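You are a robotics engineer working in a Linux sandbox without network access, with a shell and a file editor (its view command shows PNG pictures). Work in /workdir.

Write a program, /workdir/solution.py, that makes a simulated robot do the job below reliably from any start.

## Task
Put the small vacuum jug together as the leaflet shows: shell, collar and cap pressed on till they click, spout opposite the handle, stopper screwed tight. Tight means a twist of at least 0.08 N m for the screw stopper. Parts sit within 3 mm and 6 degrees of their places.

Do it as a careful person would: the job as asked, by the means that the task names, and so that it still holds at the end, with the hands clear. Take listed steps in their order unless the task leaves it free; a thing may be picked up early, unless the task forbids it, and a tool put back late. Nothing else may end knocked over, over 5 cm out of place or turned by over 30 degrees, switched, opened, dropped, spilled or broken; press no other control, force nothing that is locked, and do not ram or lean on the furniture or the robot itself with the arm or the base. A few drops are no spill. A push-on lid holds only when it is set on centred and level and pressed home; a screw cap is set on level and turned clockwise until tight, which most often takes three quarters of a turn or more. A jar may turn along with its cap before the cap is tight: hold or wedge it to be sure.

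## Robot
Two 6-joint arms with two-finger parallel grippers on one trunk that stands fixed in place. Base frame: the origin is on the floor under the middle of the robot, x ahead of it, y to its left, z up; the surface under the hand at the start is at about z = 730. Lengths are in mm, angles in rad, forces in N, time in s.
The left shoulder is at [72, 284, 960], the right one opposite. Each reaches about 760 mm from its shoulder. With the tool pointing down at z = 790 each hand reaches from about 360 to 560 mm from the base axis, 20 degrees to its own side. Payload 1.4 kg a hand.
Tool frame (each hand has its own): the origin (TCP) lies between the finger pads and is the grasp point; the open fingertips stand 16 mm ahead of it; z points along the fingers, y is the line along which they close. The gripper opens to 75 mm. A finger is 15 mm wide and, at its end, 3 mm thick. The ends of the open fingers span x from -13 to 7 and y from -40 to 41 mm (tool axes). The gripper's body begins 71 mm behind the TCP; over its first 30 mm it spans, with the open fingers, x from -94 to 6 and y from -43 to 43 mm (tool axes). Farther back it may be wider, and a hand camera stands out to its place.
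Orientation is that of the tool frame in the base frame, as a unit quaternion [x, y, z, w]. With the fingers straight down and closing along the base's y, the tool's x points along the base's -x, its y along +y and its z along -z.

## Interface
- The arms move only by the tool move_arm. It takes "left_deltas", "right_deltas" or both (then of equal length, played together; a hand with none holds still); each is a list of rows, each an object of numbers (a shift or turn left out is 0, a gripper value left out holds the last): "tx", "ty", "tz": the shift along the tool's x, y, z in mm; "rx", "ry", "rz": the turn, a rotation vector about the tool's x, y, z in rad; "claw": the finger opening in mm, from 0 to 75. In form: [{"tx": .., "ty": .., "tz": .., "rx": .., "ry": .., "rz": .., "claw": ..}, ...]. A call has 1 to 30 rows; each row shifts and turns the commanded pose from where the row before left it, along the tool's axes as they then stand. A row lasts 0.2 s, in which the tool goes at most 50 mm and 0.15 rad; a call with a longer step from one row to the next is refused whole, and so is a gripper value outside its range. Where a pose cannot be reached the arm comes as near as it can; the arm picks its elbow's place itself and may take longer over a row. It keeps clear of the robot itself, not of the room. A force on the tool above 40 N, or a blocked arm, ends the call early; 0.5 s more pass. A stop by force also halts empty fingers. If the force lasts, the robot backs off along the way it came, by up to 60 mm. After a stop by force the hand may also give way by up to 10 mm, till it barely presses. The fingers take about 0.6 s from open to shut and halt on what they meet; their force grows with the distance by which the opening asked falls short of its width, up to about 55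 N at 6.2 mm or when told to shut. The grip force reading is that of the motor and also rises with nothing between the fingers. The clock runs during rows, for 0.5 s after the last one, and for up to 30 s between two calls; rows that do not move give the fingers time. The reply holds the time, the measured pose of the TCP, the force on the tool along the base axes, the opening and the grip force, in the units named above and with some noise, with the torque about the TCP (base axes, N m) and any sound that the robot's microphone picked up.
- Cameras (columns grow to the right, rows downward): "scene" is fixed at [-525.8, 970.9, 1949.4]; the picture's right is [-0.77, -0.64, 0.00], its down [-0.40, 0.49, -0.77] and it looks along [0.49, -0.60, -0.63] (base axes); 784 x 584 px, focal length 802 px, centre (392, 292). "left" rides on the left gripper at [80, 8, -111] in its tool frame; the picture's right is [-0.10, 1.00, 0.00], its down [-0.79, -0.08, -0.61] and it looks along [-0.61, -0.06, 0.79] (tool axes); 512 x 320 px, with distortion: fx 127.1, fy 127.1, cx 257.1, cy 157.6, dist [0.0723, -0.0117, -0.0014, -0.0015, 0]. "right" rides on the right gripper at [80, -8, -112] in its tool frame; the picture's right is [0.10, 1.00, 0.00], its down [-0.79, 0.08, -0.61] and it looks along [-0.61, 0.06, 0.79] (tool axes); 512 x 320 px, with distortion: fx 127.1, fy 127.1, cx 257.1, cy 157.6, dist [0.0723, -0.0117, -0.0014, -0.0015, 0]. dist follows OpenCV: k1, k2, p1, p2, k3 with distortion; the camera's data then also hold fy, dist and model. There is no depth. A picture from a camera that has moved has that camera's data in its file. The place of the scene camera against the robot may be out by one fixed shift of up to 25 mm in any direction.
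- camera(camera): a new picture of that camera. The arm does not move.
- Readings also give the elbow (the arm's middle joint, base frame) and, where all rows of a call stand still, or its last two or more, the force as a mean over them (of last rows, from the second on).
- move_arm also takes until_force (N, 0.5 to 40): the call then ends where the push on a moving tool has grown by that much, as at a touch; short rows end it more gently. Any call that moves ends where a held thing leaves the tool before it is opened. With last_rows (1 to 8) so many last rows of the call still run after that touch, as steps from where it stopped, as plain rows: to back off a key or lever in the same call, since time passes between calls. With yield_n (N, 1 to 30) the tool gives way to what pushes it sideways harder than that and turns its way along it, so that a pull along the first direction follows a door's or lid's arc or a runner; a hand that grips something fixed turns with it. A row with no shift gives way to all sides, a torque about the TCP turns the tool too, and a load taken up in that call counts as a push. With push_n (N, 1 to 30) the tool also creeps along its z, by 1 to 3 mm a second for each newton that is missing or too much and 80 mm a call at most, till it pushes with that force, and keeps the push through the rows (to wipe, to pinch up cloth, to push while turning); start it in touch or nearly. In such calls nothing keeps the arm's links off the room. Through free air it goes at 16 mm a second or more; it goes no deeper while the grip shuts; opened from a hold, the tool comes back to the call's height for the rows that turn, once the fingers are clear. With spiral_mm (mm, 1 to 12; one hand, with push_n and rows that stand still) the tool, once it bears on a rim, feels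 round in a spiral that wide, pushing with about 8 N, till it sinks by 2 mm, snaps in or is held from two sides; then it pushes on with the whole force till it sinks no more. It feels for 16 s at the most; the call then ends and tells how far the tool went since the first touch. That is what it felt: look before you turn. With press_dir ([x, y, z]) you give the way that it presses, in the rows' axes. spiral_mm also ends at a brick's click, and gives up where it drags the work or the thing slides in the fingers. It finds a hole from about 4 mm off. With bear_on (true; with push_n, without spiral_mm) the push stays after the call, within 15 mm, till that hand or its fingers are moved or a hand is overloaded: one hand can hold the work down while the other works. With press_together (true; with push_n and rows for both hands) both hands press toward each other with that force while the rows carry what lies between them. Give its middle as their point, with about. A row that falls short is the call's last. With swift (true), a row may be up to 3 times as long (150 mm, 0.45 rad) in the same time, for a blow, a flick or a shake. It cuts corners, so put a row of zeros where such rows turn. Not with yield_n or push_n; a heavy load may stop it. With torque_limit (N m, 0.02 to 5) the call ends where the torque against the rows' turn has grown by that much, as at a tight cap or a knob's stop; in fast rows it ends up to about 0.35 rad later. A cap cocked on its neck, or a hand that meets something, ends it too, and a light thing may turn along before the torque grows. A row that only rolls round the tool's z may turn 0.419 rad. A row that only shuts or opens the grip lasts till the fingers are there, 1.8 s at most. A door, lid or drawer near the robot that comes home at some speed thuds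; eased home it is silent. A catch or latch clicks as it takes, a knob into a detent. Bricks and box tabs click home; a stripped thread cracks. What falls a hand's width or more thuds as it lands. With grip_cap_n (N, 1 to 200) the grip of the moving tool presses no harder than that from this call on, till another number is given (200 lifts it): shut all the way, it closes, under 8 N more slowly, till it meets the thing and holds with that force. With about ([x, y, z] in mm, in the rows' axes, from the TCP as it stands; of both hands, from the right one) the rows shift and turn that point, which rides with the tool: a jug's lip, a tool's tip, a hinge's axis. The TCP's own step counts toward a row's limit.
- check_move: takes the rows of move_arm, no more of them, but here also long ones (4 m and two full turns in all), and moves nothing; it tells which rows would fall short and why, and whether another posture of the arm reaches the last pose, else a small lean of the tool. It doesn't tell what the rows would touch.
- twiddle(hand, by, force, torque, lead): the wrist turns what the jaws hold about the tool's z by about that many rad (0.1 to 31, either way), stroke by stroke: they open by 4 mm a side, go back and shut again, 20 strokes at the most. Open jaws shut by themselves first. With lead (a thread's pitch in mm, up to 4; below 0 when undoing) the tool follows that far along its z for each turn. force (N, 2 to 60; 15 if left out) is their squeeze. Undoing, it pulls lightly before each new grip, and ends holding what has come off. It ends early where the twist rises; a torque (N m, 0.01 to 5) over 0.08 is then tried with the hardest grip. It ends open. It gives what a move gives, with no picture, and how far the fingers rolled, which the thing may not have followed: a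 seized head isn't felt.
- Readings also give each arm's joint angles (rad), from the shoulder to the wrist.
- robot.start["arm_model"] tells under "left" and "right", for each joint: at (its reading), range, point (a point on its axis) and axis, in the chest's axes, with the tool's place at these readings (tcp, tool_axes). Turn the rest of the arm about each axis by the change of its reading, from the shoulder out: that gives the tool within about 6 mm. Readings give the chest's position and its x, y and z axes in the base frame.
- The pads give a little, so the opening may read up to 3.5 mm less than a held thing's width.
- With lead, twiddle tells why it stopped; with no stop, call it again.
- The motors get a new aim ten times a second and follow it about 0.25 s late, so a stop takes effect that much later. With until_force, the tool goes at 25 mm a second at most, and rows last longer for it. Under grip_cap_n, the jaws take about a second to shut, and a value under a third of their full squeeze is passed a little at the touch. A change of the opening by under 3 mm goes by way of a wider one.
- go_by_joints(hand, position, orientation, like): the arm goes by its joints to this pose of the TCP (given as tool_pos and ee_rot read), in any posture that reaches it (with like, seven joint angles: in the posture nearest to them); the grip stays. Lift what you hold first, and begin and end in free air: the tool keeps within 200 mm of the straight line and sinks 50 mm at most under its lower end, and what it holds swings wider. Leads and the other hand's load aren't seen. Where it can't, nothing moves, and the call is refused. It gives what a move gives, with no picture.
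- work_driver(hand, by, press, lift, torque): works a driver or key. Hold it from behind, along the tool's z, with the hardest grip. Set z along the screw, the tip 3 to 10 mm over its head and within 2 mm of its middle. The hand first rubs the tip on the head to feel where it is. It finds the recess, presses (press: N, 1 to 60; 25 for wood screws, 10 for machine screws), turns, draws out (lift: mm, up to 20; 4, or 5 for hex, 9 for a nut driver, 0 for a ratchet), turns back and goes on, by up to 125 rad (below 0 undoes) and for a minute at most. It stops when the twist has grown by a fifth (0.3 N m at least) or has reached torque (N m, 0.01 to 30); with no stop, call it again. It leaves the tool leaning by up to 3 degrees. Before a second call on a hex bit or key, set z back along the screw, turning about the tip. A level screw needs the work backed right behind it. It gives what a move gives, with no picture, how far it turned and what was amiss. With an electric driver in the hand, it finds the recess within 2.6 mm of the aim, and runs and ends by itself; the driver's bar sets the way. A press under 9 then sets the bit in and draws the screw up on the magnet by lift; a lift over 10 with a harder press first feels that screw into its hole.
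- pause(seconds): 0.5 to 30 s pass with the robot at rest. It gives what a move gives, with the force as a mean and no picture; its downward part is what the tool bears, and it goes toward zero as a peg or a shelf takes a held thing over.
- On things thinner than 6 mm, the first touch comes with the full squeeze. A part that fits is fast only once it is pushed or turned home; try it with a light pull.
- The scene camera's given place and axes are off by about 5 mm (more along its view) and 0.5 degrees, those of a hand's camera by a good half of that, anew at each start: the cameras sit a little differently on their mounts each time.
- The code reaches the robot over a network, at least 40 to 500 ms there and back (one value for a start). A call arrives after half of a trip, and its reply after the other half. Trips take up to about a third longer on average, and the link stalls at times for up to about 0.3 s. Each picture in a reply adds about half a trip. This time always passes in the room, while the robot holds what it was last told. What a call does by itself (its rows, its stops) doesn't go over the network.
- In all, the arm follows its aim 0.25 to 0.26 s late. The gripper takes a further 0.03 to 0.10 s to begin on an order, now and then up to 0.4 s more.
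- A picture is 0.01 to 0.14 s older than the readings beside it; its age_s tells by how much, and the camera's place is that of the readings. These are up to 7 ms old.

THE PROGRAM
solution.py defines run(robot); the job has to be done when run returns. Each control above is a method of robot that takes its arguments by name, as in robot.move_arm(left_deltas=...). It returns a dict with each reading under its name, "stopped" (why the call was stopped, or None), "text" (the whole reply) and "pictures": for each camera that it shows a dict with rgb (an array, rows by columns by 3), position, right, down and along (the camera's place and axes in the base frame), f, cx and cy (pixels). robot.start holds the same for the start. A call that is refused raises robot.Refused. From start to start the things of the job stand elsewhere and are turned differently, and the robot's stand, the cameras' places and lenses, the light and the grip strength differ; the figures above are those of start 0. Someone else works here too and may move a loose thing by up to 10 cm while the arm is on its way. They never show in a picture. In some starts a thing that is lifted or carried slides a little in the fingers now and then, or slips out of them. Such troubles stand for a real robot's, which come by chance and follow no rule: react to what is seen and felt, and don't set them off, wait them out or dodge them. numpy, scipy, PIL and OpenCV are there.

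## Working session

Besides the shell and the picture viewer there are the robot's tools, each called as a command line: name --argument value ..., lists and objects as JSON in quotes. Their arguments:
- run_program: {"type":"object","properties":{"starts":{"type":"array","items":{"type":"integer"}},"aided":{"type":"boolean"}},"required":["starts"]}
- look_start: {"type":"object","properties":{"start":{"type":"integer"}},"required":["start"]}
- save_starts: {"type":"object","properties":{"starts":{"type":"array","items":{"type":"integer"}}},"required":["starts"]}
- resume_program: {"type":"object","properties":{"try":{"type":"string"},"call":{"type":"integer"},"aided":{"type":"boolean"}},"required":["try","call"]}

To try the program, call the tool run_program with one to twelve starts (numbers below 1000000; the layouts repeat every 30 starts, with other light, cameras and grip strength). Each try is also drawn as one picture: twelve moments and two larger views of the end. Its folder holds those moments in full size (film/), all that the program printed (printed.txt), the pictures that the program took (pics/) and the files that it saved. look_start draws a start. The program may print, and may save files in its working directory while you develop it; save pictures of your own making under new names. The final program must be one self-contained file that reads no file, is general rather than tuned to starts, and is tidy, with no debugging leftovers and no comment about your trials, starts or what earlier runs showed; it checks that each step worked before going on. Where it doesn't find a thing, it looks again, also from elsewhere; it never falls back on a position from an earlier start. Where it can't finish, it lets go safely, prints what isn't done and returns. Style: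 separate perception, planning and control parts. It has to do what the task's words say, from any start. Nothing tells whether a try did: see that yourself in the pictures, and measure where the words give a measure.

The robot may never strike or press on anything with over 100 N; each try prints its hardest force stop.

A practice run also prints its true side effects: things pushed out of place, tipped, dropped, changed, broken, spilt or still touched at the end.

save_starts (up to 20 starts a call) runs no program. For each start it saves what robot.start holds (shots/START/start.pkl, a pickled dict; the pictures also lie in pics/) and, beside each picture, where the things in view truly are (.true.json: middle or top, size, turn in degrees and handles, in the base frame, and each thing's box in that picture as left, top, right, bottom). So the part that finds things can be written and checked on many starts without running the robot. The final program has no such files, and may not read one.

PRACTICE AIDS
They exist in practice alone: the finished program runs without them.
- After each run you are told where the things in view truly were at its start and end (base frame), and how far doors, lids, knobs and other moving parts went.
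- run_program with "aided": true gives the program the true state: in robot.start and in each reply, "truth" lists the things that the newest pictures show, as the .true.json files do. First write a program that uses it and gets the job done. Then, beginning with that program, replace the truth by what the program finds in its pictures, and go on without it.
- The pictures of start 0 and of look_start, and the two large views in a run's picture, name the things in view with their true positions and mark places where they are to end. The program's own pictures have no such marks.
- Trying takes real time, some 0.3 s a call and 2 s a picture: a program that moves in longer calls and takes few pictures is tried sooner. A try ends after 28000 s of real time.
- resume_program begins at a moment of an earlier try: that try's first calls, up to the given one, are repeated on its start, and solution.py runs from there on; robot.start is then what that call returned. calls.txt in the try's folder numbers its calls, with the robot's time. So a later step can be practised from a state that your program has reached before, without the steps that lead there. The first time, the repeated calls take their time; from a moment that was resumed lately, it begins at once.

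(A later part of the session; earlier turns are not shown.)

```bash
cd /workdir && cat src/a_model.py
```

```text
"""Assembles the small vacuum jug with two soft, uncalibrated arms.

Model:      shapes of the parts and of the robot, and the arms' kinematics.
Perception: finds the parts and fits their outlines in the pictures; one filter holds
            the parts' poses together with the errors of the arms and cameras.
Planning:   chooses grips, the place of the jug, viewpoints and free paths.
Control:    moves the arms against their friction, and grips, sets on and presses.
Job:        the leaflet's steps, each checked before the next one begins.

Lengths are in mm, angles in rad. "World" is the base frame with the table top at TABLE.
"""
import contextlib
import copy
import functools
import itertools
from typing import NamedTuple

import cv2
import numpy as np
from scipy.spatial import ConvexHull
from scipy.spatial.distance import cdist
from scipy.spatial.transform import Rotation

# ======================================================================================
# Model
# ======================================================================================

TABLE = 730.0
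HANDS = ("left", "right")
OTHER = {"left": "right", "right": "left"}
UP = np.array([0.0, 0.0, 1.0])
DEG = np.pi / 180
OPEN, SHUT = 75.0, 1.0
DICE = np.random.default_rng(0)


def unit(v):
    return v / np.maximum(np.linalg.norm(v, axis=-1, keepdims=True), 1e-9)


def wrap(angle):
    return (angle + np.pi) % (2 * np.pi) - np.pi


def skew(v):
    return np.array([[0, -v[2], v[1]], [v[2], 0, -v[0]], [-v[1], v[0], 0.0]])


def rot(vector):
    angle = np.linalg.norm(vector)
    k = skew(np.asarray(vector) / max(angle, 1e-12))
    return np.eye(3) + np.sin(angle) * k + (1 - np.cos(angle)) * k @ k


def rotvec(matrix):
    return Rotation.from_matrix(matrix).as_rotvec()


def nearest_rotation(matrix):
    u, _, v = np.linalg.svd(np.array(matrix, float))
    return u @ v


def heading(v):
    return np.arctan2(v[1], v[0])


class Pose:
    """A rigid placement: position p and rotation matrix R."""

    def __init__(self, p=(0, 0, 0), R=np.eye(3)):
        self.p, self.R = np.array(p, float), np.array(R, float)

    def __matmul__(self, other):
        return Pose(self.apply(other.p), self.R @ other.R)

    def inv(self):
        return Pose(-self.R.T @ self.p, self.R.T)

    def apply(self, points):
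        return np.asarray(points) @ self.R.T + self.p

    def local(self, points):
        return (np.asarray(points) - self.p) @ self.R

    def shifted(self, shift):
        return Pose(self.p + shift, self.R)

    @property
    def yaw(self):
        return heading(self.R[:, 0])

    @property
    def tilt(self):
        return np.arccos(np.clip(self.R[2, 2], -1, 1))


def standing(xy, yaw=0.0, height=0.0):
    """An upright pose on the table, or `height` above it."""
    return Pose([xy[0], xy[1], TABLE + height], rot(UP * yaw))


def crosses(profile, points, eye):
    """Whether the lines from the points to the eye meet the surface swept by a profile."""
    a, d = profile, np.roll(profile, -1, 0) - profile
    nr, nz = np.where(np.abs(d[:, 1]) < 1e-3, 1e-3, d[:, 1]), -d[:, 0]
    ray = unit(eye - points)
    u = nr * a[:, 0] + nz * (a[:, 1] - points[:, 2:])
    v = -nz * ray[:, 2:]
    qa = nr ** 2 * (ray[:, :2] ** 2).sum(1)[:, None] - v * v
    qb = nr ** 2 * (ray[:, :2] * points[:, :2]).sum(1)[:, None] - u * v
    qc = nr ** 2 * (points[:, :2] ** 2).sum(1)[:, None] - u * u
    disc = qb * qb - qa * qc
    hit = np.zeros(len(points), bool)
    for sign in (-1, 1):
        t = (-qb + sign * np.sqrt(np.maximum(disc, 0))) / np.where(qa == 0, 1e-12, qa)
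        r, z = (u + t * v) / nr, points[:, 2:] + t * ray[:, 2:]
        s = ((r - a[:, 0]) * d[:, 0] + (z - a[:, 1]) * d[:, 1]) / (d * d).sum(1)
        hit |= ((disc > 0) & (t > 0) & (r > 0) & (s >= 0) & (s <= 1)).any(1)
    return hit


RIM, FLANK, LUG, CREASE = 0, 50, 100, 150


class Shape:
    """A solid of revolution about z, standing on z = 0, perhaps with a lug (handle or spout) toward +x.

    The profile runs anticlockwise through corners (radius, height, edge, crease); the last two
    say how well that rim shows where it is the part's edge, and where it lies within the part.
    A lug is a bent tube through points (x, z, radius); a spout also has the corners of its beak.
    """

    def __init__(self, colour, profile, tube=(), beak=()):
        corners = np.array(profile, float)
        self.colour, self.profile, self.weights = colour, corners[:, :2], corners[:, 2:]
        self.radius, self.height = self.profile.max(0)
        self.steps = np.roll(self.profile, -1, 0) - self.profile
        self.normals = unit(np.stack([self.steps[:, 1], -self.steps[:, 0]], 1))
        self.tube = np.array(tube, float).reshape(-1, 3)
        self.beak = np.array([(x, side * y, z) for x, y, z in beak for side in (-1, 1)], float)
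        outer = self.profile[:np.argmax(self.profile[:, 1]) + 1]
        outer = outer[outer[:, 0] > 0]
        self.outer = np.vstack([[0, 0], outer, [0, self.height]])
        self.cover = np.vstack([[0, -1], outer + [1.5, 0], [0, self.height + 1]])
        self.cover[1, 1] -= 1
        self.cover[-2, 1] += 1
        self.bound = np.hypot(max([self.radius] + list(self.tube[:, 0] + self.tube[:, 2])), self.height / 2)
        self.lug_balls = np.zeros((0, 4))
        for a, b in zip(self.tube, self.tube[1:]):
            x, z, r = np.linspace(a, b, 2 + int(np.linalg.norm(b - a) / 5)).T
            self.lug_balls = np.vstack([self.lug_balls, np.stack([x, 0 * x, z, r], 1)])

    def body_outline(self, eye, spacing):
        """Visible outline as seen from `eye`: points, tangents, outward directions, weights, ids."""
        rho, toward = np.hypot(eye[0], eye[1]), heading(eye)
        found = []
        for k, (r, z) in enumerate(self.profile):
            (nr, nz), step = self.normals[k], self.steps[k]
            if self.weights[k].any():
                a = toward + np.linspace(0, 2 * np.pi, max(12, int(2 * np.pi * r / spacing)), endpoint=False)
                radial = np.stack([np.cos(a), np.sin(a), 0 * a], 1)
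                out = unit(self.normals[k - 1] + self.normals[k])
                faces = [n[0] * (rho * np.cos(a - toward) - r) + n[1] * (eye[2] - z) > 0
                         for n in (self.normals[k - 1], self.normals[k])]
                edge_on = faces[0] != faces[1]
                found.append((r * radial + z * UP, np.cross(UP, radial), out[0] * radial + out[1] * UP,
                              np.where(edge_on, *self.weights[k]), np.where(edge_on, RIM, CREASE) + k))
            cosine = (nr * r + nz * (z - eye[2])) / (nr * rho) if nr > 0.2 and rho > 1 else 2
            count = int(np.linalg.norm(step) / spacing)
            if abs(cosine) < 1 and count > 2:
                along = self.profile[k] + step * ((np.arange(count) + 0.5) / count)[:, None]
                for a in toward + np.array([-1, 1]) * np.arccos(cosine):
                    plane = np.array([[np.cos(a), np.sin(a), 0], UP])
                    found.append((along @ plane, np.tile(unit(step) @ plane, (count, 1)),
                                  np.tile(self.normals[k] @ plane, (count, 1)),
                                  np.full(count, 0.9), np.full(count, FLANK + k)))
        points, _, outward, weights, _ = columns = [np.concatenate(f) for f in zip(*found)]
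        seen = ((weights > 0) & ~crosses(self.profile, points + 0.3 * outward, eye)
                & ~behind_balls(self.lug_balls + [0, 0, 0, 2], points + 25 * unit(points - eye), eye))
        return [column[seen] for column in columns]

    def lug_outline(self, eye, spacing):
        """The same for the handle or the spout, where it stands out from the body."""
        edges = []
        if len(self.beak):
            middle = self.beak.mean(0)
            across = np.linalg.svd((middle - eye)[None])[2][1:]
            ring = self.beak[ConvexHull(unit(self.beak - eye) @ across.T).vertices]
            for a, b in zip(ring, np.roll(ring, -1, 0)):
                out = unit(np.cross(b - a, a - eye))
                edges.append((a, b, out * np.sign(out @ (a - middle))))
        else:
            spine = self.tube[:, [0, 0, 1]] * [1, 0, 1]
            for a, b, r in zip(spine, spine[1:], self.tube[:, 2]):
                out = unit(np.cross(b - a, a - eye))
                edges += [(a + side * r * out, b + side * r * out, side * out) for side in (-1, 1)]
        found = []
        for a, b, out in edges:
            count = 1 + int(np.linalg.norm(np.cross(b - a, unit(a - eye))) / spacing)
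            found.append((a + (b - a) * ((np.arange(count) + 0.5) / count)[:, None], np.tile(unit(b - a), (count, 1)),
                          np.tile(out, (count, 1)), np.full(count, 0.7), np.full(count, LUG)))
        columns = [np.concatenate(f) for f in zip(*found)]
        behind = 200 if self.colour == "black" else 0
        seen = ~crosses(self.cover, columns[0] + behind * unit(columns[0] - eye), eye)
        return [column[seen] for column in columns]

    def skin(self, eye):
        """Points over the visible surface, with their normals and weights by how well the eye sees them."""
        found = []
        for corner, step, normal in zip(self.profile, self.steps, self.normals):
            rings = 1 + int(np.linalg.norm(step) / (0.25 * self.bound))
            for r, z in corner + step * ((np.arange(rings) + 0.5) / rings)[:, None]:
                a = heading(eye) + np.linspace(0, 2 * np.pi, 4 + 2 * int(r / 4), endpoint=False)
                radial = np.stack([np.cos(a), np.sin(a), 0 * a], 1)
                found.append((r * radial + z * UP, normal[0] * radial + normal[1] * UP,
                              np.full(len(a), np.linalg.norm(step) / rings / len(a))))
        points, normals, weights = (np.concatenate(f) for f in zip(*found))
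        weights = weights * (normals * unit(eye - points)).sum(1)
        seen = weights > 0
        seen[seen] = ~crosses(self.profile, (points + 0.3 * normals)[seen], eye)
        return points[seen], normals[seen], weights[seen]

    def hides(self, points, eye):
        return crosses(self.cover, points, eye) | behind_balls(self.lug_balls + [0, 0, 0, 2], points, eye)

    def distance(self, points):
        """Distance of points from the filled shape, negative inside."""
        rz = np.stack([np.hypot(points[:, 0], points[:, 1]), points[:, 2]], 1)
        a, d = self.outer[:-1], np.diff(self.outer, axis=0)
        s = np.clip(((rz[:, None] - a) * d).sum(2) / (d * d).sum(1), 0, 1)
        gap = np.linalg.norm(rz[:, None] - a - s[..., None] * d, axis=2).min(1)
        inside = rz[:, 0] < np.interp(rz[:, 1], self.outer[1:-1, 1], self.outer[1:-1, 0], 0, 0)
        gap = np.where(inside, -gap, gap)
        if len(self.lug_balls):
            reach = np.linalg.norm(points[:, None] - self.lug_balls[:, :3], axis=2) - self.lug_balls[:, 3]
            gap = np.minimum(gap, reach.min(1))
        return gap

    def balls(self):
        """Small balls (x, y, z, radius) over the shape's outside."""
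        a = np.linspace(0, 2 * np.pi, 10, endpoint=False)
        rings = [np.stack([(r - 3) * np.cos(a), (r - 3) * np.sin(a), 0 * a + np.clip(z, 3, self.height - 3),
                           0 * a + 3], 1) for r, z in self.outer[1:-1]]
        return np.vstack(rings + [self.lug_balls[::2]])


def behind_balls(balls, points, eye):
    """Whether any ball (x, y, z, radius) lies between a point and the eye."""
    if not len(balls) or not len(points):
        return np.zeros(len(points), bool)
    ray, centres = points - eye, balls[:, :3] - eye
    length = np.linalg.norm(ray, axis=1)[:, None]
    along = ray @ centres.T / length
    miss = (centres ** 2).sum(1) - along ** 2
    return ((miss < balls[:, 3] ** 2) & (along > 0) & (along < length)).any(1)


SHAPES = {
    "foot": Shape("black", [
        (0, 0, 0, 0), (54, 0, 1, 1), (54, 12, 1, 0.5), (49, 12, 0, 0), (49, 19, 0, 0), (47.6, 22.8, 0.7, 0),
        (46, 23, 0.4, 0.7), (46, 12, 0, 0), (31, 12, 0, 0), (31, 19, 0.2, 0), (28, 19, 0.1, 0.2),
        (28, 12, 0, 0), (0, 12, 0, 0)]),
    "buffer": Shape("red", [
        (20.6, 0, 0.5, 0), (27, 0.3, 1, 0.8), (27, 15.6, 1, 0.4), (20.6, 16, 0.6, 0.8)]),
    "liner": Shape("metal", [
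        (0, 0, 0, 0), (19, 0, 0.5, 0), (19, 10, 0, 0), (32, 13, 0, 0), (40, 22, 0.8, 0), (40, 90.4, 0.8, 0),
        (21.2, 118.3, 0.3, 0.2), (21, 150, 0.9, 0.4), (17.3, 150, 0.7, 0.8), (17.3, 100, 0, 0), (0, 100, 0, 0)]),
    "shell": Shape("metal", [
        (50.5, 0, 0, 0), (53.5, 0, 1, 0.7), (47.8, 96.4, 0.9, 0), (28, 131, 0, 0), (29.6, 131.5, 0.6, 0.3),
        (29.6, 133.5, 0.8, 0.4), (25.8, 134, 0, 0), (25.8, 148, 0.9, 0.5), (22.5, 148, 0.9, 0.6),
        (22.5, 130, 0.2, 0), (45, 96, 0, 0)],
        [(53, 96, 6), (80, 94, 6), (91, 84, 6), (91, 45, 6), (82, 34, 6), (56, 32, 6)]),
    "seal": Shape("white", [
        (22, 0, 0.4, 0), (25.4, 0, 0.7, 0.8), (25.5, 10, 1, 1), (17, 10, 1, 1), (17.2, 6, 0.7, 0), (22, 6, 0, 0)]),
    "collar": Shape("black", [
        (27, 0, 0, 0), (29.5, 0, 1, 0.6), (29.6, 41, 1, 0.6), (22.5, 41, 0.4, 0.6), (22.5, 29, 0, 0),
        (17.3, 29, 0.5, 0.5), (17.3, 20, 0, 0), (27, 20, 0, 0)],
        [(29, 32, 8), (43, 38, 3)], [(27.5, 10.5, 41), (46, 3, 40.3), (29, 5, 19)]),
    "infuser": Shape("metal", [
        (0, 0, 0, 0), (15.7, 0, 0.8, 0.3), (15.8, 54, 0, 0), (20.4, 54, 0.7, 0.4), (20.5, 56, 0.7, 0.6),
        (16, 56, 0, 0), (16, 80, 0.7, 0.2), (13.3, 80, 0.9, 0.8), (13.3, 2, 0, 0), (0, 2, 0, 0)]),
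    "stopper": Shape("black", [
        (0, 0, 0, 0), (21, 0, 0.7, 0.2), (21, 8, 0, 0), (27, 8, 0.9, 0.9), (27, 25.5, 0.8, 0),
        (25.8, 27, 1, 0.4), (0, 27, 0, 0)]),
    "cap": Shape("metal", [
        (0, 0, 0, 0), (30, 0, 0.8, 0.6), (30, 10.8, 1, 0.8), (20, 15, 0.7, 0.4), (0, 15, 0, 0)]),
}


class Part(NamedTuple):
    """How a part is held and where it belongs."""

    width: float        # between the fingers
    tip: float          # height of the fingertips above its bottom
    weight: float       # N
    on: str = None      # the part that bears it
    seat: float = 0     # height of its bottom above that part's bottom
    gates: tuple = ()   # narrow places on the way down: (its own height, other part, that part's height)
    clicks: bool = False
    aside: float = 0    # how far from its axis it is held


PARTS = {
    "foot": Part(3, 14.5, 0.6, aside=47.5),
    "buffer": Part(54, 7.5, 0.15, "foot", 12, ((0, "foot", 19),)),
    "liner": Part(42, 126, 1.5, "buffer", 4, ((0, "buffer", 16),)),
    "shell": Part(52, 138.5, 2.0, "foot", 12, ((130, "liner", 150), (0, "foot", 23)), True),
    "seal": Part(51, 2.5, 0.1, "liner", 144, ((0, "liner", 150),)),
    "collar": Part(59, 22, 0.3, "shell", 134, ((0, "seal", 10), (0, "shell", 148)), True),
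    "infuser": Part(32, 69, 0.2, "collar", -25, ((0, "collar", 29),)),
    "stopper": Part(54, 13, 0.3, "collar", 33, ((0, "infuser", 80),)),
    "cap": Part(60, 2.5, 0.2, "stopper", 17.2, ((0, "stopper", 27),), True),
}


class Kinematics:
    """Forward and inverse kinematics of one arm, from the robot's own description."""

    JOINTS = [0, 1, 3, 4, 5, 6]

    def __init__(self, model, chest):
        self.at = np.array(model["at"])[self.JOINTS]
        self.limits = np.array(model["range"])[self.JOINTS]
        self.points = np.array(model["point"])[self.JOINTS] + chest
        self.axes = unit(np.array(model["axis"])[self.JOINTS])
        self.tool = Pose(np.array(model["tcp"]) + chest, nearest_rotation(np.array(model["tool_axes"]).T))
        self.square = np.array([0, 0, 1, 1, 1, 0]) * np.pi / 2
        tool, points, axes = self.chain(self.square)
        wrist = points[5] + axes[5] * ((points[4] - points[5]) @ axes[5])
        self.base, self.wrist, self.square_turn = points[0], tool.local(wrist), tool.R
        self.signs = np.round(axes[range(6), [2, 1, 1, 1, 0, 2]])
        self.links = [complex(v[2], v[0]) for v in np.diff(np.vstack([points[:4], wrist]), axis=0)]
        straight = self.square[2] + np.angle(self.links[1] / self.links[2])
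        self.limits[2, 0] = straight + 5 * DEG

    def chain(self, q):
        """The tool's pose, and a point on each joint's axis with that axis."""
        turns = Rotation.from_rotvec(self.axes * (q - self.at)[:, None]).as_matrix()
        R, p, points, axes = np.eye(3), np.zeros(3), [], []
        for point, axis, turn in zip(self.points, self.axes, turns):
            points.append(R @ point + p)
            axes.append(R @ axis)
            R = R @ turn
            p = points[-1] - R @ point
        return Pose(p, R) @ self.tool, np.array(points), np.array(axes)

    def forward(self, q):
        return self.chain(q)[0]

    def inverse(self, tool):
        """Joint angles with the elbow up, or None out of reach; limits are not checked."""
        w = tool.apply(self.wrist) - self.base
        swing = heading(w)
        m = rot(-swing * UP) @ tool.R @ self.square_turn.T
        pitch, lean, spin = np.arctan2(m[0, 2], m[2, 2]), -np.arcsin(np.clip(m[1, 2], -1, 1)), np.arctan2(m[1, 0], m[1, 1])
        target = complex(w[2], np.hypot(w[0], w[1])) - self.links[0] - self.links[3] * np.exp(1j * pitch)
        a, b, d = abs(self.links[1]), abs(self.links[2]), abs(target)
        if not abs(a - b) < d < a + b:
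            return None
        upper = np.angle(target) - np.arccos((a * a + d * d - b * b) / (2 * a * d))
        shoulder = upper - np.angle(self.links[1])
        fore = np.angle((target - a * np.exp(1j * upper)) / self.links[2])
        return self.square + self.signs * np.array([swing, shoulder, fore - shoulder, wrap(pitch - fore), lean, spin])

    def slack(self, q):
        """How far the nearest joint is from its end."""
        return min((q - self.limits[:, 0]).min(), (self.limits[:, 1] - q).min())


def row_of_balls(a, b, count):
    return np.linspace(np.array(a, float), np.array(b, float), count)


def gripper_balls(gap):
    """Balls (x, y, z, radius) in the tool frame that fill the gripper; the fingers come first."""
    finger = np.vstack([row_of_balls((4, 2, 13, 3), (2, 5, -20, 5), 7), row_of_balls((-6, 2, 13, 3), (-28, 5, -15, 5), 7),
                        row_of_balls((-4, 8, -15, 8), (-8, 17, -58, 15), 4), row_of_balls((-36, 7, -28, 7), (-88, 8, -62, 8), 6),
                        row_of_balls((-24, 12, -35, 12), (-45, 16, -58, 14), 3)]) + [0, gap / 2, 0, 0]
    body = [(x, y, -84, 20) for x in (-12, -44, -76) for y in (-30, 0, 30)]
    return np.vstack([finger, finger * [1, -1, 1, 1], body, row_of_balls((-44, 0, -115, 34), (-44, 0, -175, 36), 3),
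                      row_of_balls((0, 0, -125, 12), (55, 0, -122, 12), 4), [(86, 0, -118, 24)]])


def link_balls(points):
    """Balls along the upper arm, the forearm and the wrist, from the points on the joints' axes."""
    ends = [np.append(points[i], r) for i, r in ((1, 50), (2, 50), (3, 42), (4, 42))]
    return np.vstack([row_of_balls(a, b, n) for a, b, n in zip(ends, ends[1:], (5, 6, 2))])


FINGER_BALLS, LINK_BALLS = 54, 13


def placed(pose, balls):
    return np.column_stack([pose.apply(balls[:, :3]), balls[:, 3]])
```

```bash
cd /workdir && cat src/e_plan.py
```

```text
# ======================================================================================
# Planning
# ======================================================================================

class Trouble(Exception):
    """A step did not work; the job looks again and tries anew."""


PINCH = np.array([-1.0, 0.0, 9.0])


def tool_turn(azimuth, pitch):
    """Fingers down and leaning by `pitch` toward `azimuth`, closing level and across it."""
    return rot(UP * azimuth) @ rot([0, -pitch, 0]) @ np.diag([-1.0, 1.0, -1.0])


def pinching(point, azimuth, pitch):
    turn = tool_turn(azimuth, pitch)
    return Pose(point - turn @ PINCH, turn)


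def reachable(world, hand, tool, slack=2.5 * DEG):
    """The joint readings for a pose, if it leaves the joints some room."""
    q = world.reading_for(hand, tool)
    return q if q is not None and world.kin[hand].slack(q) > slack else None


def ball_gap(a, b):
    return (cdist(a[:, :3], b[:, :3]) - a[:, 3:] - b[:, 3]).min() if len(a) and len(b) else np.inf


def body_gap(base, balls):
    """The gap from balls to the robot's crossbeam and to the post that bears the shoulder at `base`."""
    x, y, z = (balls[:, :3] - base * [1, 0, 1]).T
    solids = [x - 90, np.abs(y) - 423, np.abs(z + 94) - 25], [np.hypot(x, y - base[1]) - 43, z - 77]
    return min((np.linalg.norm(np.maximum(beyond, 0), axis=0) - balls[:, 3]).min() for beyond in solids)


def bulk_balls(gap):
    """The few large balls by which the robot keeps its hand off its own body."""
    fingers = [(-2, side * (gap / 2 + y), z, 27) for side in (-1, 1) for y, z in ((0, 0), (15, -50))]
    return np.array([(86, 0, -123, 35), (-60, 0, -78, 83)] + fingers)


class Room:
    """What one arm, with its load, has to keep clear of."""

    def __init__(self, world, hand, gap=None, other=True):
        self.world, self.hand = world, hand
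        self.gripper = gripper_balls(world.gaps[hand] if gap is None else gap)
        self.things = {name: world.pose(name) for name in world.parent if world.root(name) != hand}
        self.load = np.vstack([np.zeros((0, 4))] + [placed(world.relative(name, hand), SHAPES[name].balls())
                                                    for name in world.parent if world.root(name) == hand])
        self.bulk = np.vstack([self.load, bulk_balls(world.gaps[hand] if gap is None else gap)])
        self.hanging = [world.relative(name, hand).R[:, 2] for name in world.parent
                        if world.root(name) == hand and PARTS[name].weight > 1 and world.pose(name).tilt < 30 * DEG]
        self.other = world.arm_balls(OTHER[hand]) if other else np.zeros((0, 4))
        self.floor = TABLE + max([SHAPES[name].height + 15 for name in SHAPES if name not in world.parent], default=0)
        self.field = ConvexHull(np.vstack([world.known, [(-200, 700), (-200, -700), (250, 600), (250, -600), (440, 300), (440, -300)]])).equations

    def clearance(self, q, touching=None):
        """The least gap round the arm. Fingers and load may meet the table and the parts in `touching`.

        Other things may stand beyond the field of the parts, so the hand leaves it only high up.
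        A heavy part would swing in the fingers, so its lean counts like a want of room.
        """
        kin, (tool, points, _) = self.world.kin[self.hand], self.world.true_chain(self.hand, Joints(q))
        balls = np.vstack([placed(tool, np.vstack([self.load, self.gripper])), link_balls(points)])
        body = len(self.load) + FINGER_BALLS
        firm = balls if touching is None else balls[body:]
        least = min((firm[:, 2] - firm[:, 3])[:-LINK_BALLS].min() - self.floor, ball_gap(balls, self.other) - 10,
                    body_gap(kin.base, placed(kin.forward(q), self.bulk)) - 2,
                    self.inside(balls[balls[:, 2] - balls[:, 3] < TABLE + 300]),
                    *(70 - 2 * np.arccos(min(tool.R[2] @ axis, 1)) / DEG for axis in self.hanging))
        for name, pose in self.things.items():
            some, shape = firm if name in (touching or ()) else balls, SHAPES[name]
            local = pose.local(some[:, :3])
            near = np.linalg.norm(local - UP * shape.height / 2, axis=1) - some[:, 3] < shape.bound + min(least, 60)
            if near.any():
                least = min(least, (shape.distance(local[near]) - some[near, 3]).min())
        return least

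    def inside(self, balls):
        beyond = (balls[:, :2] @ self.field[:, :2].T + self.field[:, 2]).max(1)
        return np.min(75 + 0.45 * (balls[:, 2] - TABLE) - beyond - balls[:, 3], initial=np.inf)

    def raised(self, q, height):
        """The posture with the tool so much higher; it leans where the wrist's range ends."""
        kin = self.world.kin[self.hand]
        tool = kin.forward(q).shifted(UP * height)
        inward = unit((kin.base - tool.p) * [1, 1, 0])
        for shift in range(0, 200, 20):
            high = kin.inverse(tool.shifted(inward * shift))
            if high is not None and high[2] > kin.limits[2, 0] + 5 * DEG:
                return np.clip(high, kin.limits[:, 0] + 3 * DEG, kin.limits[:, 1] - 3 * DEG)
        return q

    def path(self, goal, margin=22):
        """Postures to pass on a free way from here to the goal, as low as can be; None if none is found."""
        start = self.world.joints[self.hand].q
        ends = [(q, self.clearance(q) - 1.5) for q in (start, goal)]

        def free(a, b):
            count = 2 + int(sweep(a, b) / 18)
            return all(self.clearance(q) >= min(margin, *(gap + 0.15 * sweep(q, end) for end, gap in ends))
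                       for q in np.linspace(a, b, count)[np.argsort(np.arange(count) * 0.618 % 1)])

        rise = self.world.tool(self.hand, Joints(goal)).p[2] - self.world.tool(self.hand).p[2]
        tries = [[]] + [[self.raised(start, h + max(rise, 0)), self.raised(goal, h + max(-rise, 0))]
                        for h in (0, 25, 50, 90, 130, 180, 240, 300)]
        for _ in range(120):
            a, b = (self.raised(q, DICE.uniform(0, 250)) for q in (start, goal))
            via = self.raised((a + b) / 2 + DICE.normal(0, [0.4, 0.4, 0.4, 0.2, 0.2, 0.2]), 0)
            tries.append([a, via, b])
        for vias in tries:
            way = [start] + vias + [goal]
            if all(self.clearance(q) > min(ends[0][1], ends[1][1], margin) for q in vias) and all(map(free, way, way[1:])):
                return way[1:]
        return None


def sweep(a, b):
    """About how far the hand goes between two postures."""
    return np.linalg.norm((a - b) * [480, 480, 350, 250, 200, 130])


def parked(world, hand):
    """A posture that is high, drawn back and turned to the arm's own side."""
    kin = world.kin[hand]
    return np.array([0.7 * np.sign(kin.base[1]) * kin.signs[0], -0.25, 1.6, 1.2, np.pi / 2, 0.0])


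def survey_postures(world, hand):
    """High postures from which the hand's camera sweeps its half of the table, outside first."""
    base = world.kin[hand].base
    side, found = np.sign(base[1]), []
    for reach, swing, spin, pitch in (300, 20, 0, 25), (370, -15, -35, 10), (330, -50, 30, 30):
        point = np.append(base[:2] + reach * rot(UP * side * swing * DEG)[:2, 0], TABLE + 235)
        found.append(reachable(world, hand, pinching(point, side * (swing + spin) * DEG, pitch * DEG)))
    return [q for q in found if q is not None]


def viewpoints(world, hand, points, across=None, keep_off=np.zeros((0, 4)), distance=150, elevation=20 * DEG):
    """A few free postures from which the hand's camera sees the points from near by, the best first.

    The view is best at right angles to `across`; the arm stays away from the balls `keep_off`.
    """
    room, mount, kin = Room(world, hand), world.mount[hand], world.kin[hand]
    room.other = np.vstack([room.other, keep_off])
    middle, count = points.mean(0), 1500
    azimuth = heading(kin.base - middle) + DICE.uniform(-2.0, 2.0, count)
    height = np.clip(elevation + DICE.normal(0, 14 * DEG, count), 2 * DEG, 70 * DEG)
    far = distance * np.exp(np.abs(DICE.normal(0, 0.5, count)))
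    ways = np.stack([np.cos(azimuth) * np.cos(height), np.sin(azimuth) * np.cos(height), np.sin(height)], 1)
    costs = 2 * np.log(far / distance) + ((height - elevation) / (25 * DEG)) ** 2
    if across is not None:
        costs += 1.5 * (unit(ways[:, :2]) @ unit(across[:2])) ** 2
    best = [(np.inf, None)] * 4
    for k in np.argsort(costs):
        if costs[k] > best[-1][0]:
            break
        for _ in range(4):
            sight = unit(mount.R @ [DICE.uniform(-0.9, 0.9), DICE.uniform(-0.65, -0.25), 1])
            normal = np.cross(sight, -ways[k])
            turn = rot(ways[k] * DICE.uniform(-np.pi, np.pi)) @ rot(unit(normal) * np.arccos(-sight @ ways[k]))
            eye = middle + ways[k] * far[k]
            tool = Pose(eye - turn @ mount.p, turn)
            rough = kin.inverse(tool)
            if rough is None or kin.slack(rough) < 0 or (q := reachable(world, hand, tool, 5 * DEG)) is None:
                continue
            cost = costs[k] + sweep(q, world.joints[hand].q) / 1500
            if cost < best[-1][0] and room.clearance(q) > 25:
                view = (tool @ mount).local(points)
                blocked = behind_balls(np.vstack([placed(tool, room.gripper[:-5]), room.other]), points, eye)
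                cost += 3 * np.mean(blocked | ~world.lens[hand].shows(view, 12)) + 2 * np.mean(screened(room, middle, eye))
                best = sorted(best + [(cost, q)], key=lambda b: b[0])[:-1]
    return [q for _, q in best if q is not None]


def screened(room, point, eye):
    """Whether parts that stand apart from a point hide its surroundings from the eye."""
    points = point + 25 * np.vstack([np.eye(3), -np.eye(3)])
    mask = np.zeros(len(points), bool)
    for name, pose in room.things.items():
        if np.linalg.norm((pose.p - point)[:2]) > 30:
            mask |= SHAPES[name].hides(pose.local(points), pose.local(eye))
    return mask


PITCHES = np.array([-20, -10, 0, 10, 20, 27, 34, 40, 45, 49, 53, 59, 65]) * DEG
TURNS = np.arange(24) * 15 * DEG
RELAY_COST, MOVE_JUG_COST = 4.0, 7.0


class Move(NamedTuple):
    """One way to take a part from where it stands to a goal."""

    hand: str
    azimuth: float
    pitch: float
    goal: Pose


def grasp(name, pose, azimuth, pitch):
    """The tool's pose for holding an upright part; the fingers' lowest corners are at its `tip` height.

    Far parts are taken by the very ends of the fingers: the steepest pitches stand for ever shorter grips.
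    """
    shift = rot(UP * azimuth) @ [-np.interp(pitch / DEG, [45, 53, 65], [0, 5, 17]), PARTS[name].aside, 0]
    pitch = min(pitch, 53 * DEG)
    height = PARTS[name].tip + max(8 * np.sin(pitch), -12 * np.sin(pitch)) + 7 * np.cos(pitch)
    return pinching(pose.apply(UP * height) + shift, azimuth, pitch)


def opening(name):
    return min(OPEN, PARTS[name].width + (16 if PARTS[name].aside else 26))


def posture_cost(world, hand, q, pitch, exact):
    """Stretched or folded arms and steep grips are less exact, which counts most on the jug."""
    if q is None:
        return np.inf
    stretch, cramp = max(0, 85 - q[2] / DEG) / 20, max(0, 12 - world.kin[hand].slack(q) / DEG) / 6
    if exact:
        near = max(0, 310 - np.linalg.norm((world.kin[hand].forward(q).p - world.kin[hand].base)[:2])) / 50
        return (pitch / (30 * DEG)) ** 2 + stretch ** 2 + 0.15 * stretch ** 4 + cramp ** 2 + near ** 2
    return 0.3 * ((pitch / (30 * DEG)) ** 2 + stretch ** 2 + cramp ** 2)


def rough_costs(world, point, exact):
    """Costs by hand and pitch of pinching at a point with the arm pointing straight at it."""
    return np.array([[posture_cost(world, hand, reachable(world, hand, pinching(
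        point, heading(point - world.kin[hand].base), min(pitch, 53 * DEG))), pitch, exact) for pitch in PITCHES] for hand in HANDS])


def grip_costs(world, name, pose, exact=False, lift=25, things=None):
    """Costs by hand, pitch and azimuth (from the pose's yaw) of holding a part there and lifting it.

    `things` gives the poses of the parts round it, if these are not the present ones.
    """
    costs = np.full((len(HANDS), len(PITCHES), len(TURNS)), np.inf)
    touching = [name] + (world.jug() if exact else [])
    for h, hand in enumerate(HANDS):
        room = Room(world, hand, opening(name), other=False)
        room.load, room.bulk, room.things = room.load[:0], room.bulk[len(room.load):], things or room.things
        if name in room.things:
            room.things[name] = pose
        for k, azimuth in enumerate(pose.yaw + TURNS):
            aside = abs(wrap(azimuth - heading(pose.p - world.kin[hand].base)))
            for p, pitch in enumerate(PITCHES if aside < 105 * DEG else ()):
                tool = grasp(name, pose, azimuth, pitch)
                q = reachable(world, hand, tool)
                if q is not None and reachable(world, hand, tool.shifted(UP * lift)) is not None:
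                    gap = room.clearance(q, touching)
                    if gap > -1:
                        costs[h, p, k] = (posture_cost(world, hand, q, pitch, exact)
                                          + RELAY_COST * (exact and name == "collar" and pitch > 35 * DEG)
                                          + (aside / (60 * DEG)) ** 2 + (max(0, 22 - gap) / 9) ** 2 + 3 * max(0, 4 - gap)
                                          + sum(3 * np.exp(-(sweep(q, failed) / 100) ** 2) for failed in world.failed[hand]))
    return costs


def joined(name, pick, place):
    """Costs of whole moves, by the part's turn against the place's yaw, hand, pitch and azimuth."""
    if name == "collar":
        pick = pick + np.where(np.abs(np.sin(TURNS)) < 0.6, 2 * np.sin(TURNS) ** 2, np.inf)
    return np.array([pick + np.roll(place, -turn, 2) for turn in range(len(TURNS))])


def by_turn(costs):
    return costs.reshape(len(TURNS), -1).min(1)


def cheapest(costs, here, place):
    turn, h, p, k = np.unravel_index(costs.argmin(), costs.shape)
    return Move(HANDS[h], here.yaw + TURNS[k], PITCHES[p], place @ Pose(R=rot(UP * TURNS[turn])))


def seat_of(world, name):
    """Where a part belongs, upright and turned like the part that bears it or, the collar, against it."""
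    below = world.pose(PARTS[name].on)
    return Pose(below.apply(UP * PARTS[name].seat), rot(UP * (below.yaw + np.pi * (name == "collar"))))


def headroom(world, name):
    """How far above its seat a part is clear of the jug."""
    return max(world.pose(n).p[2] + SHAPES[n].height for n in world.jug()) - seat_of(world, name).p[2]


def standing_gap(world, name, pose):
    """The gap from a part at a pose to the loose parts round it."""
    balls = placed(pose, SHAPES[name].balls())
    others = [n for n in world.parent if n != name and world.root(n) is None and (n not in world.jug() or pose.p[2] < TABLE + 5)]
    return min([(SHAPES[n].distance(world.pose(n).local(balls[:, :3])) - balls[:, 3]).min() for n in others], default=np.inf)


def free_spots(world, name):
    """Places between the parts, so surely on the table, with room for this part; and how crowded each is."""
    hull = ConvexHull(world.known, qhull_options="QJ").equations
    low, high = world.known.min(0), world.known.max(0)
    spots = np.mgrid[low[0]:high[0]:25, low[1]:high[1]:25].reshape(2, -1).T
    spots = spots[(spots @ hull[:, :2].T + hull[:, 2]).max(1) < 5]
    gaps = np.full(len(spots), np.inf)
    for other in world.parent:
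        if other != name and world.root(other) is None:
            balls = placed(world.pose(other), SHAPES[other].balls())
            gaps = np.minimum(gaps, (cdist(spots, balls[:, :2]) - balls[:, 3]).min(1) - SHAPES[name].radius)
    return [(spot, (max(0, 60 - gap) / 20) ** 2) for spot, gap in zip(spots, gaps) if gap > 18]


def later_grips(world, site):
    """For each part that waits near the site, the costs of the grips that the jug's body would leave."""
    waiting = list(PARTS)[list(PARTS).index("shell") + 1:]
    for k, name in enumerate(waiting):
        things, away = {n: world.pose(n) for n in waiting[k:]}, site - world.pose(name).p[:2]
        if np.linalg.norm(away) < 230:
            things.setdefault("collar", standing(site, heading(away), PARTS["shell"].seat + PARTS["collar"].seat))
            things["shell"] = standing(site, heading(away), PARTS["shell"].seat)
            yield name, grip_costs(world, name, things[name], things=things)


def plan_site(world):
    """The move of the foot to a better place for the jug, or None if it stands well enough."""
    picks = [rough_costs(world, world.pose(n).p + UP * (PARTS[n].tip + 10), False) for n in world.parent if n != "foot"]

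    def cost(xy):
        place = rough_costs(world, np.append(xy, TABLE + 205), True)
        farthest = max(np.linalg.norm(xy - world.kin[hand].base[:2]) for hand in HANDS)
        return (sum(min((pick + place).min(), min(pick.min(), 20) + place.min() + RELAY_COST) for pick in picks)
                + (max(0, farthest - 620) / 30) ** 2)

    def hindrance(xy):
        return sum(2 * np.clip(costs.min() - 4, 0, 20) for _, costs in later_grips(world, xy))

    here = world.pose("foot")
    best, pick = (cost(here.p[:2]) + hindrance(here.p[:2]) - MOVE_JUG_COST, None), grip_costs(world, "foot", here)
    spots = sorted(((cost(spot) + 2 * crowding, spot) for spot, crowding in free_spots(world, "foot")), key=lambda s: s[0])
    for total, spot in spots[:25]:
        if total < best[0] - 1:
            costs = joined("foot", pick, grip_costs(world, "foot", standing(spot)))
            if np.isfinite(costs.min()):
                best = min(best, (total + hindrance(spot), cheapest(costs, here, standing(spot))), key=lambda b: b[0])
    return best[1]


def handle_costs(world, seat):
    """What each yaw of the shell's handle adds to the grips of the parts that wait round the jug."""
    poses = [seat @ Pose(R=rot(UP * turn)) for turn in TURNS]
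    total = (np.maximum(0, 40 - np.array([standing_gap(world, "shell", pose) for pose in poses])) / 10) ** 2
    handles = [placed(pose, SHAPES["shell"].lug_balls) for pose in poses]
    for name, costs in later_grips(world, seat.p[:2]):
        pose, options = world.pose(name), []
        for h, p, k in zip(*np.unravel_index(np.argsort(costs, None)[:60], costs.shape)):
            gripper = placed(grasp(name, pose, pose.yaw + TURNS[k], PITCHES[p]), gripper_balls(opening(name)))
            options.append([costs[h, p, k] + (max(0, 22 - ball_gap(gripper, handle)) / 6) ** 2 for handle in handles])
        total += np.minimum(np.min(options, 0), 40) - min(costs.min(), 40)
    return total


def turn_costs(world, name, seat):
    """What each yaw of a part on its seat costs: the shell's handle settles where the spout must point."""
    if name == "collar":
        return np.where(TURNS == 0, 0, np.inf)
    if name != "shell":
        return np.zeros(len(TURNS))
    pick = grip_costs(world, "collar", world.pose("collar"))
    place = grip_costs(world, "collar", seat.shifted(UP * PARTS["collar"].seat), True)
    collar = np.minimum(by_turn(joined("collar", pick, place)), min(pick.min(), 20) + place.min() + RELAY_COST)
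    return np.roll(collar, len(TURNS) // 2) + handle_costs(world, seat)


def plan_move(world, name):
    """The next move of a part: to its seat, or to a place on the table from which that is easier.

    Gives the move and whether it ends on the seat.
    """
    here, seat = world.pose(name), seat_of(world, name)
    pick, place = grip_costs(world, name, here), grip_costs(world, name, seat, True, headroom(world, name) + 14)
    turned = turn_costs(world, name, seat)
    direct = joined(name, pick, place) + turned[:, None, None, None]
    best = direct.min(), cheapest(direct, here, seat), True
    if best[0] > pick.min() + place.min() + turned.min() + RELAY_COST:
        spots = []
        for spot, crowding in free_spots(world, name):
            put = rough_costs(world, np.append(spot, TABLE + PARTS[name].tip + 10), False)
            spots.append(((pick.min(2) + put).min() + (put + place.min(2)).min() + crowding, spot))
        for _, spot in sorted(spots, key=lambda s: s[0])[:6]:
            put = grip_costs(world, name, standing(spot))
            onward = [(by_turn(joined(name, np.roll(put, -turn, 2), place)) + turned).min()
                      + (np.inf if standing_gap(world, name, standing(spot, TURNS[turn])) < 15 else 0)
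                      for turn in range(len(TURNS))]
            costs = joined(name, pick, put) + np.array(onward)[:, None, None, None] + RELAY_COST / 2
            best = min(best, (costs.min(), cheapest(costs, here, standing(spot)), False), key=lambda b: b[0])
    if not np.isfinite(best[0]):
        raise Trouble("no arm can bring the %s to its place" % name)
    return best[1:]


def plan_regrip(world, name, pose):
    """How to grip a part at a pose on the jug, so that it can be set right on its seat."""
    pose, seat = Pose(pose.p, rot(UP * pose.yaw)), seat_of(world, name)
    goal = seat if name == "collar" else Pose(seat.p, pose.R)
    costs = joined(name, grip_costs(world, name, pose, True), grip_costs(world, name, goal, True))[:1]
    if not np.isfinite(costs.min()):
        raise Trouble("no arm can grip the %s on the jug" % name)
    return cheapest(costs, pose, goal)


def plan_set_aside(world, name, hand):
    """A free place near by where the hand can stand the part that it holds."""
    here, hold, base = world.pose(name), world.relative(hand, name), world.kin[hand].base[:2]
    room = Room(world, hand, opening(name), other=False)
    spots = sorted(free_spots(world, name), key=lambda s: s[1] + np.linalg.norm(s[0] - here.p[:2]) / 150)
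    for least, (spot, _), turn in itertools.product((15, 4), spots, np.array([0, 25, -25, 50, -50, 80, -80]) * DEG):
        goal = standing(spot, here.yaw + heading(spot - base) - heading(here.p[:2] - base) + turn)
        q = reachable(world, hand, goal @ hold, 5 * DEG)
        if (q is not None and reachable(world, hand, (goal @ hold).shifted(UP * 20)) is not None
                and min(room.clearance(q, [name]), standing_gap(world, name, goal)) > least):
            return goal
    raise Trouble("there is no place to put the %s down" % name)


def stopper_grasp(world, azimuth, pitch, height=0.0):
    return grasp("stopper", seat_of(world, "stopper").shifted(UP * height), azimuth, pitch)


def plan_strokes(world):
    """The hand, the pitch and a wide clockwise run of azimuths with which the stopper can be turned."""
    seat, best = seat_of(world, "stopper"), (np.inf, None)
    for hand, pitch in itertools.product(HANDS, PITCHES):
        room = Room(world, hand, opening("stopper"), other=False)
        azimuths = heading(seat.p - world.kin[hand].base) + np.arange(80, -81, -10) * DEG
        costs, lifts = np.full(len(azimuths), np.inf), np.zeros(len(azimuths))
        for k, tool in enumerate(stopper_grasp(world, azimuth, pitch) for azimuth in azimuths):
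            q = reachable(world, hand, tool, 4 * DEG)
            if q is not None and reachable(world, hand, tool.shifted(UP * 12)) is not None and room.clearance(q, world.jug()) > 8:
                costs[k] = posture_cost(world, hand, q, pitch, True)
                lifts[k] = np.inf if reachable(world, hand, tool.shifted(UP * 34)) is None else 0
        for first, end in itertools.combinations(range(len(azimuths) + 1), 2):
            if end - first > 3:
                cost = (costs[first:end].mean() + costs[first:end].max()) / 2 + 60 / (end - first) + lifts[(first + end) // 2]
                best = min(best, (cost, (hand, pitch, azimuths[first:end])), key=lambda b: b[0])
    if best[1] is None:
        raise Trouble("no arm can turn the stopper")
    return best[1]
```

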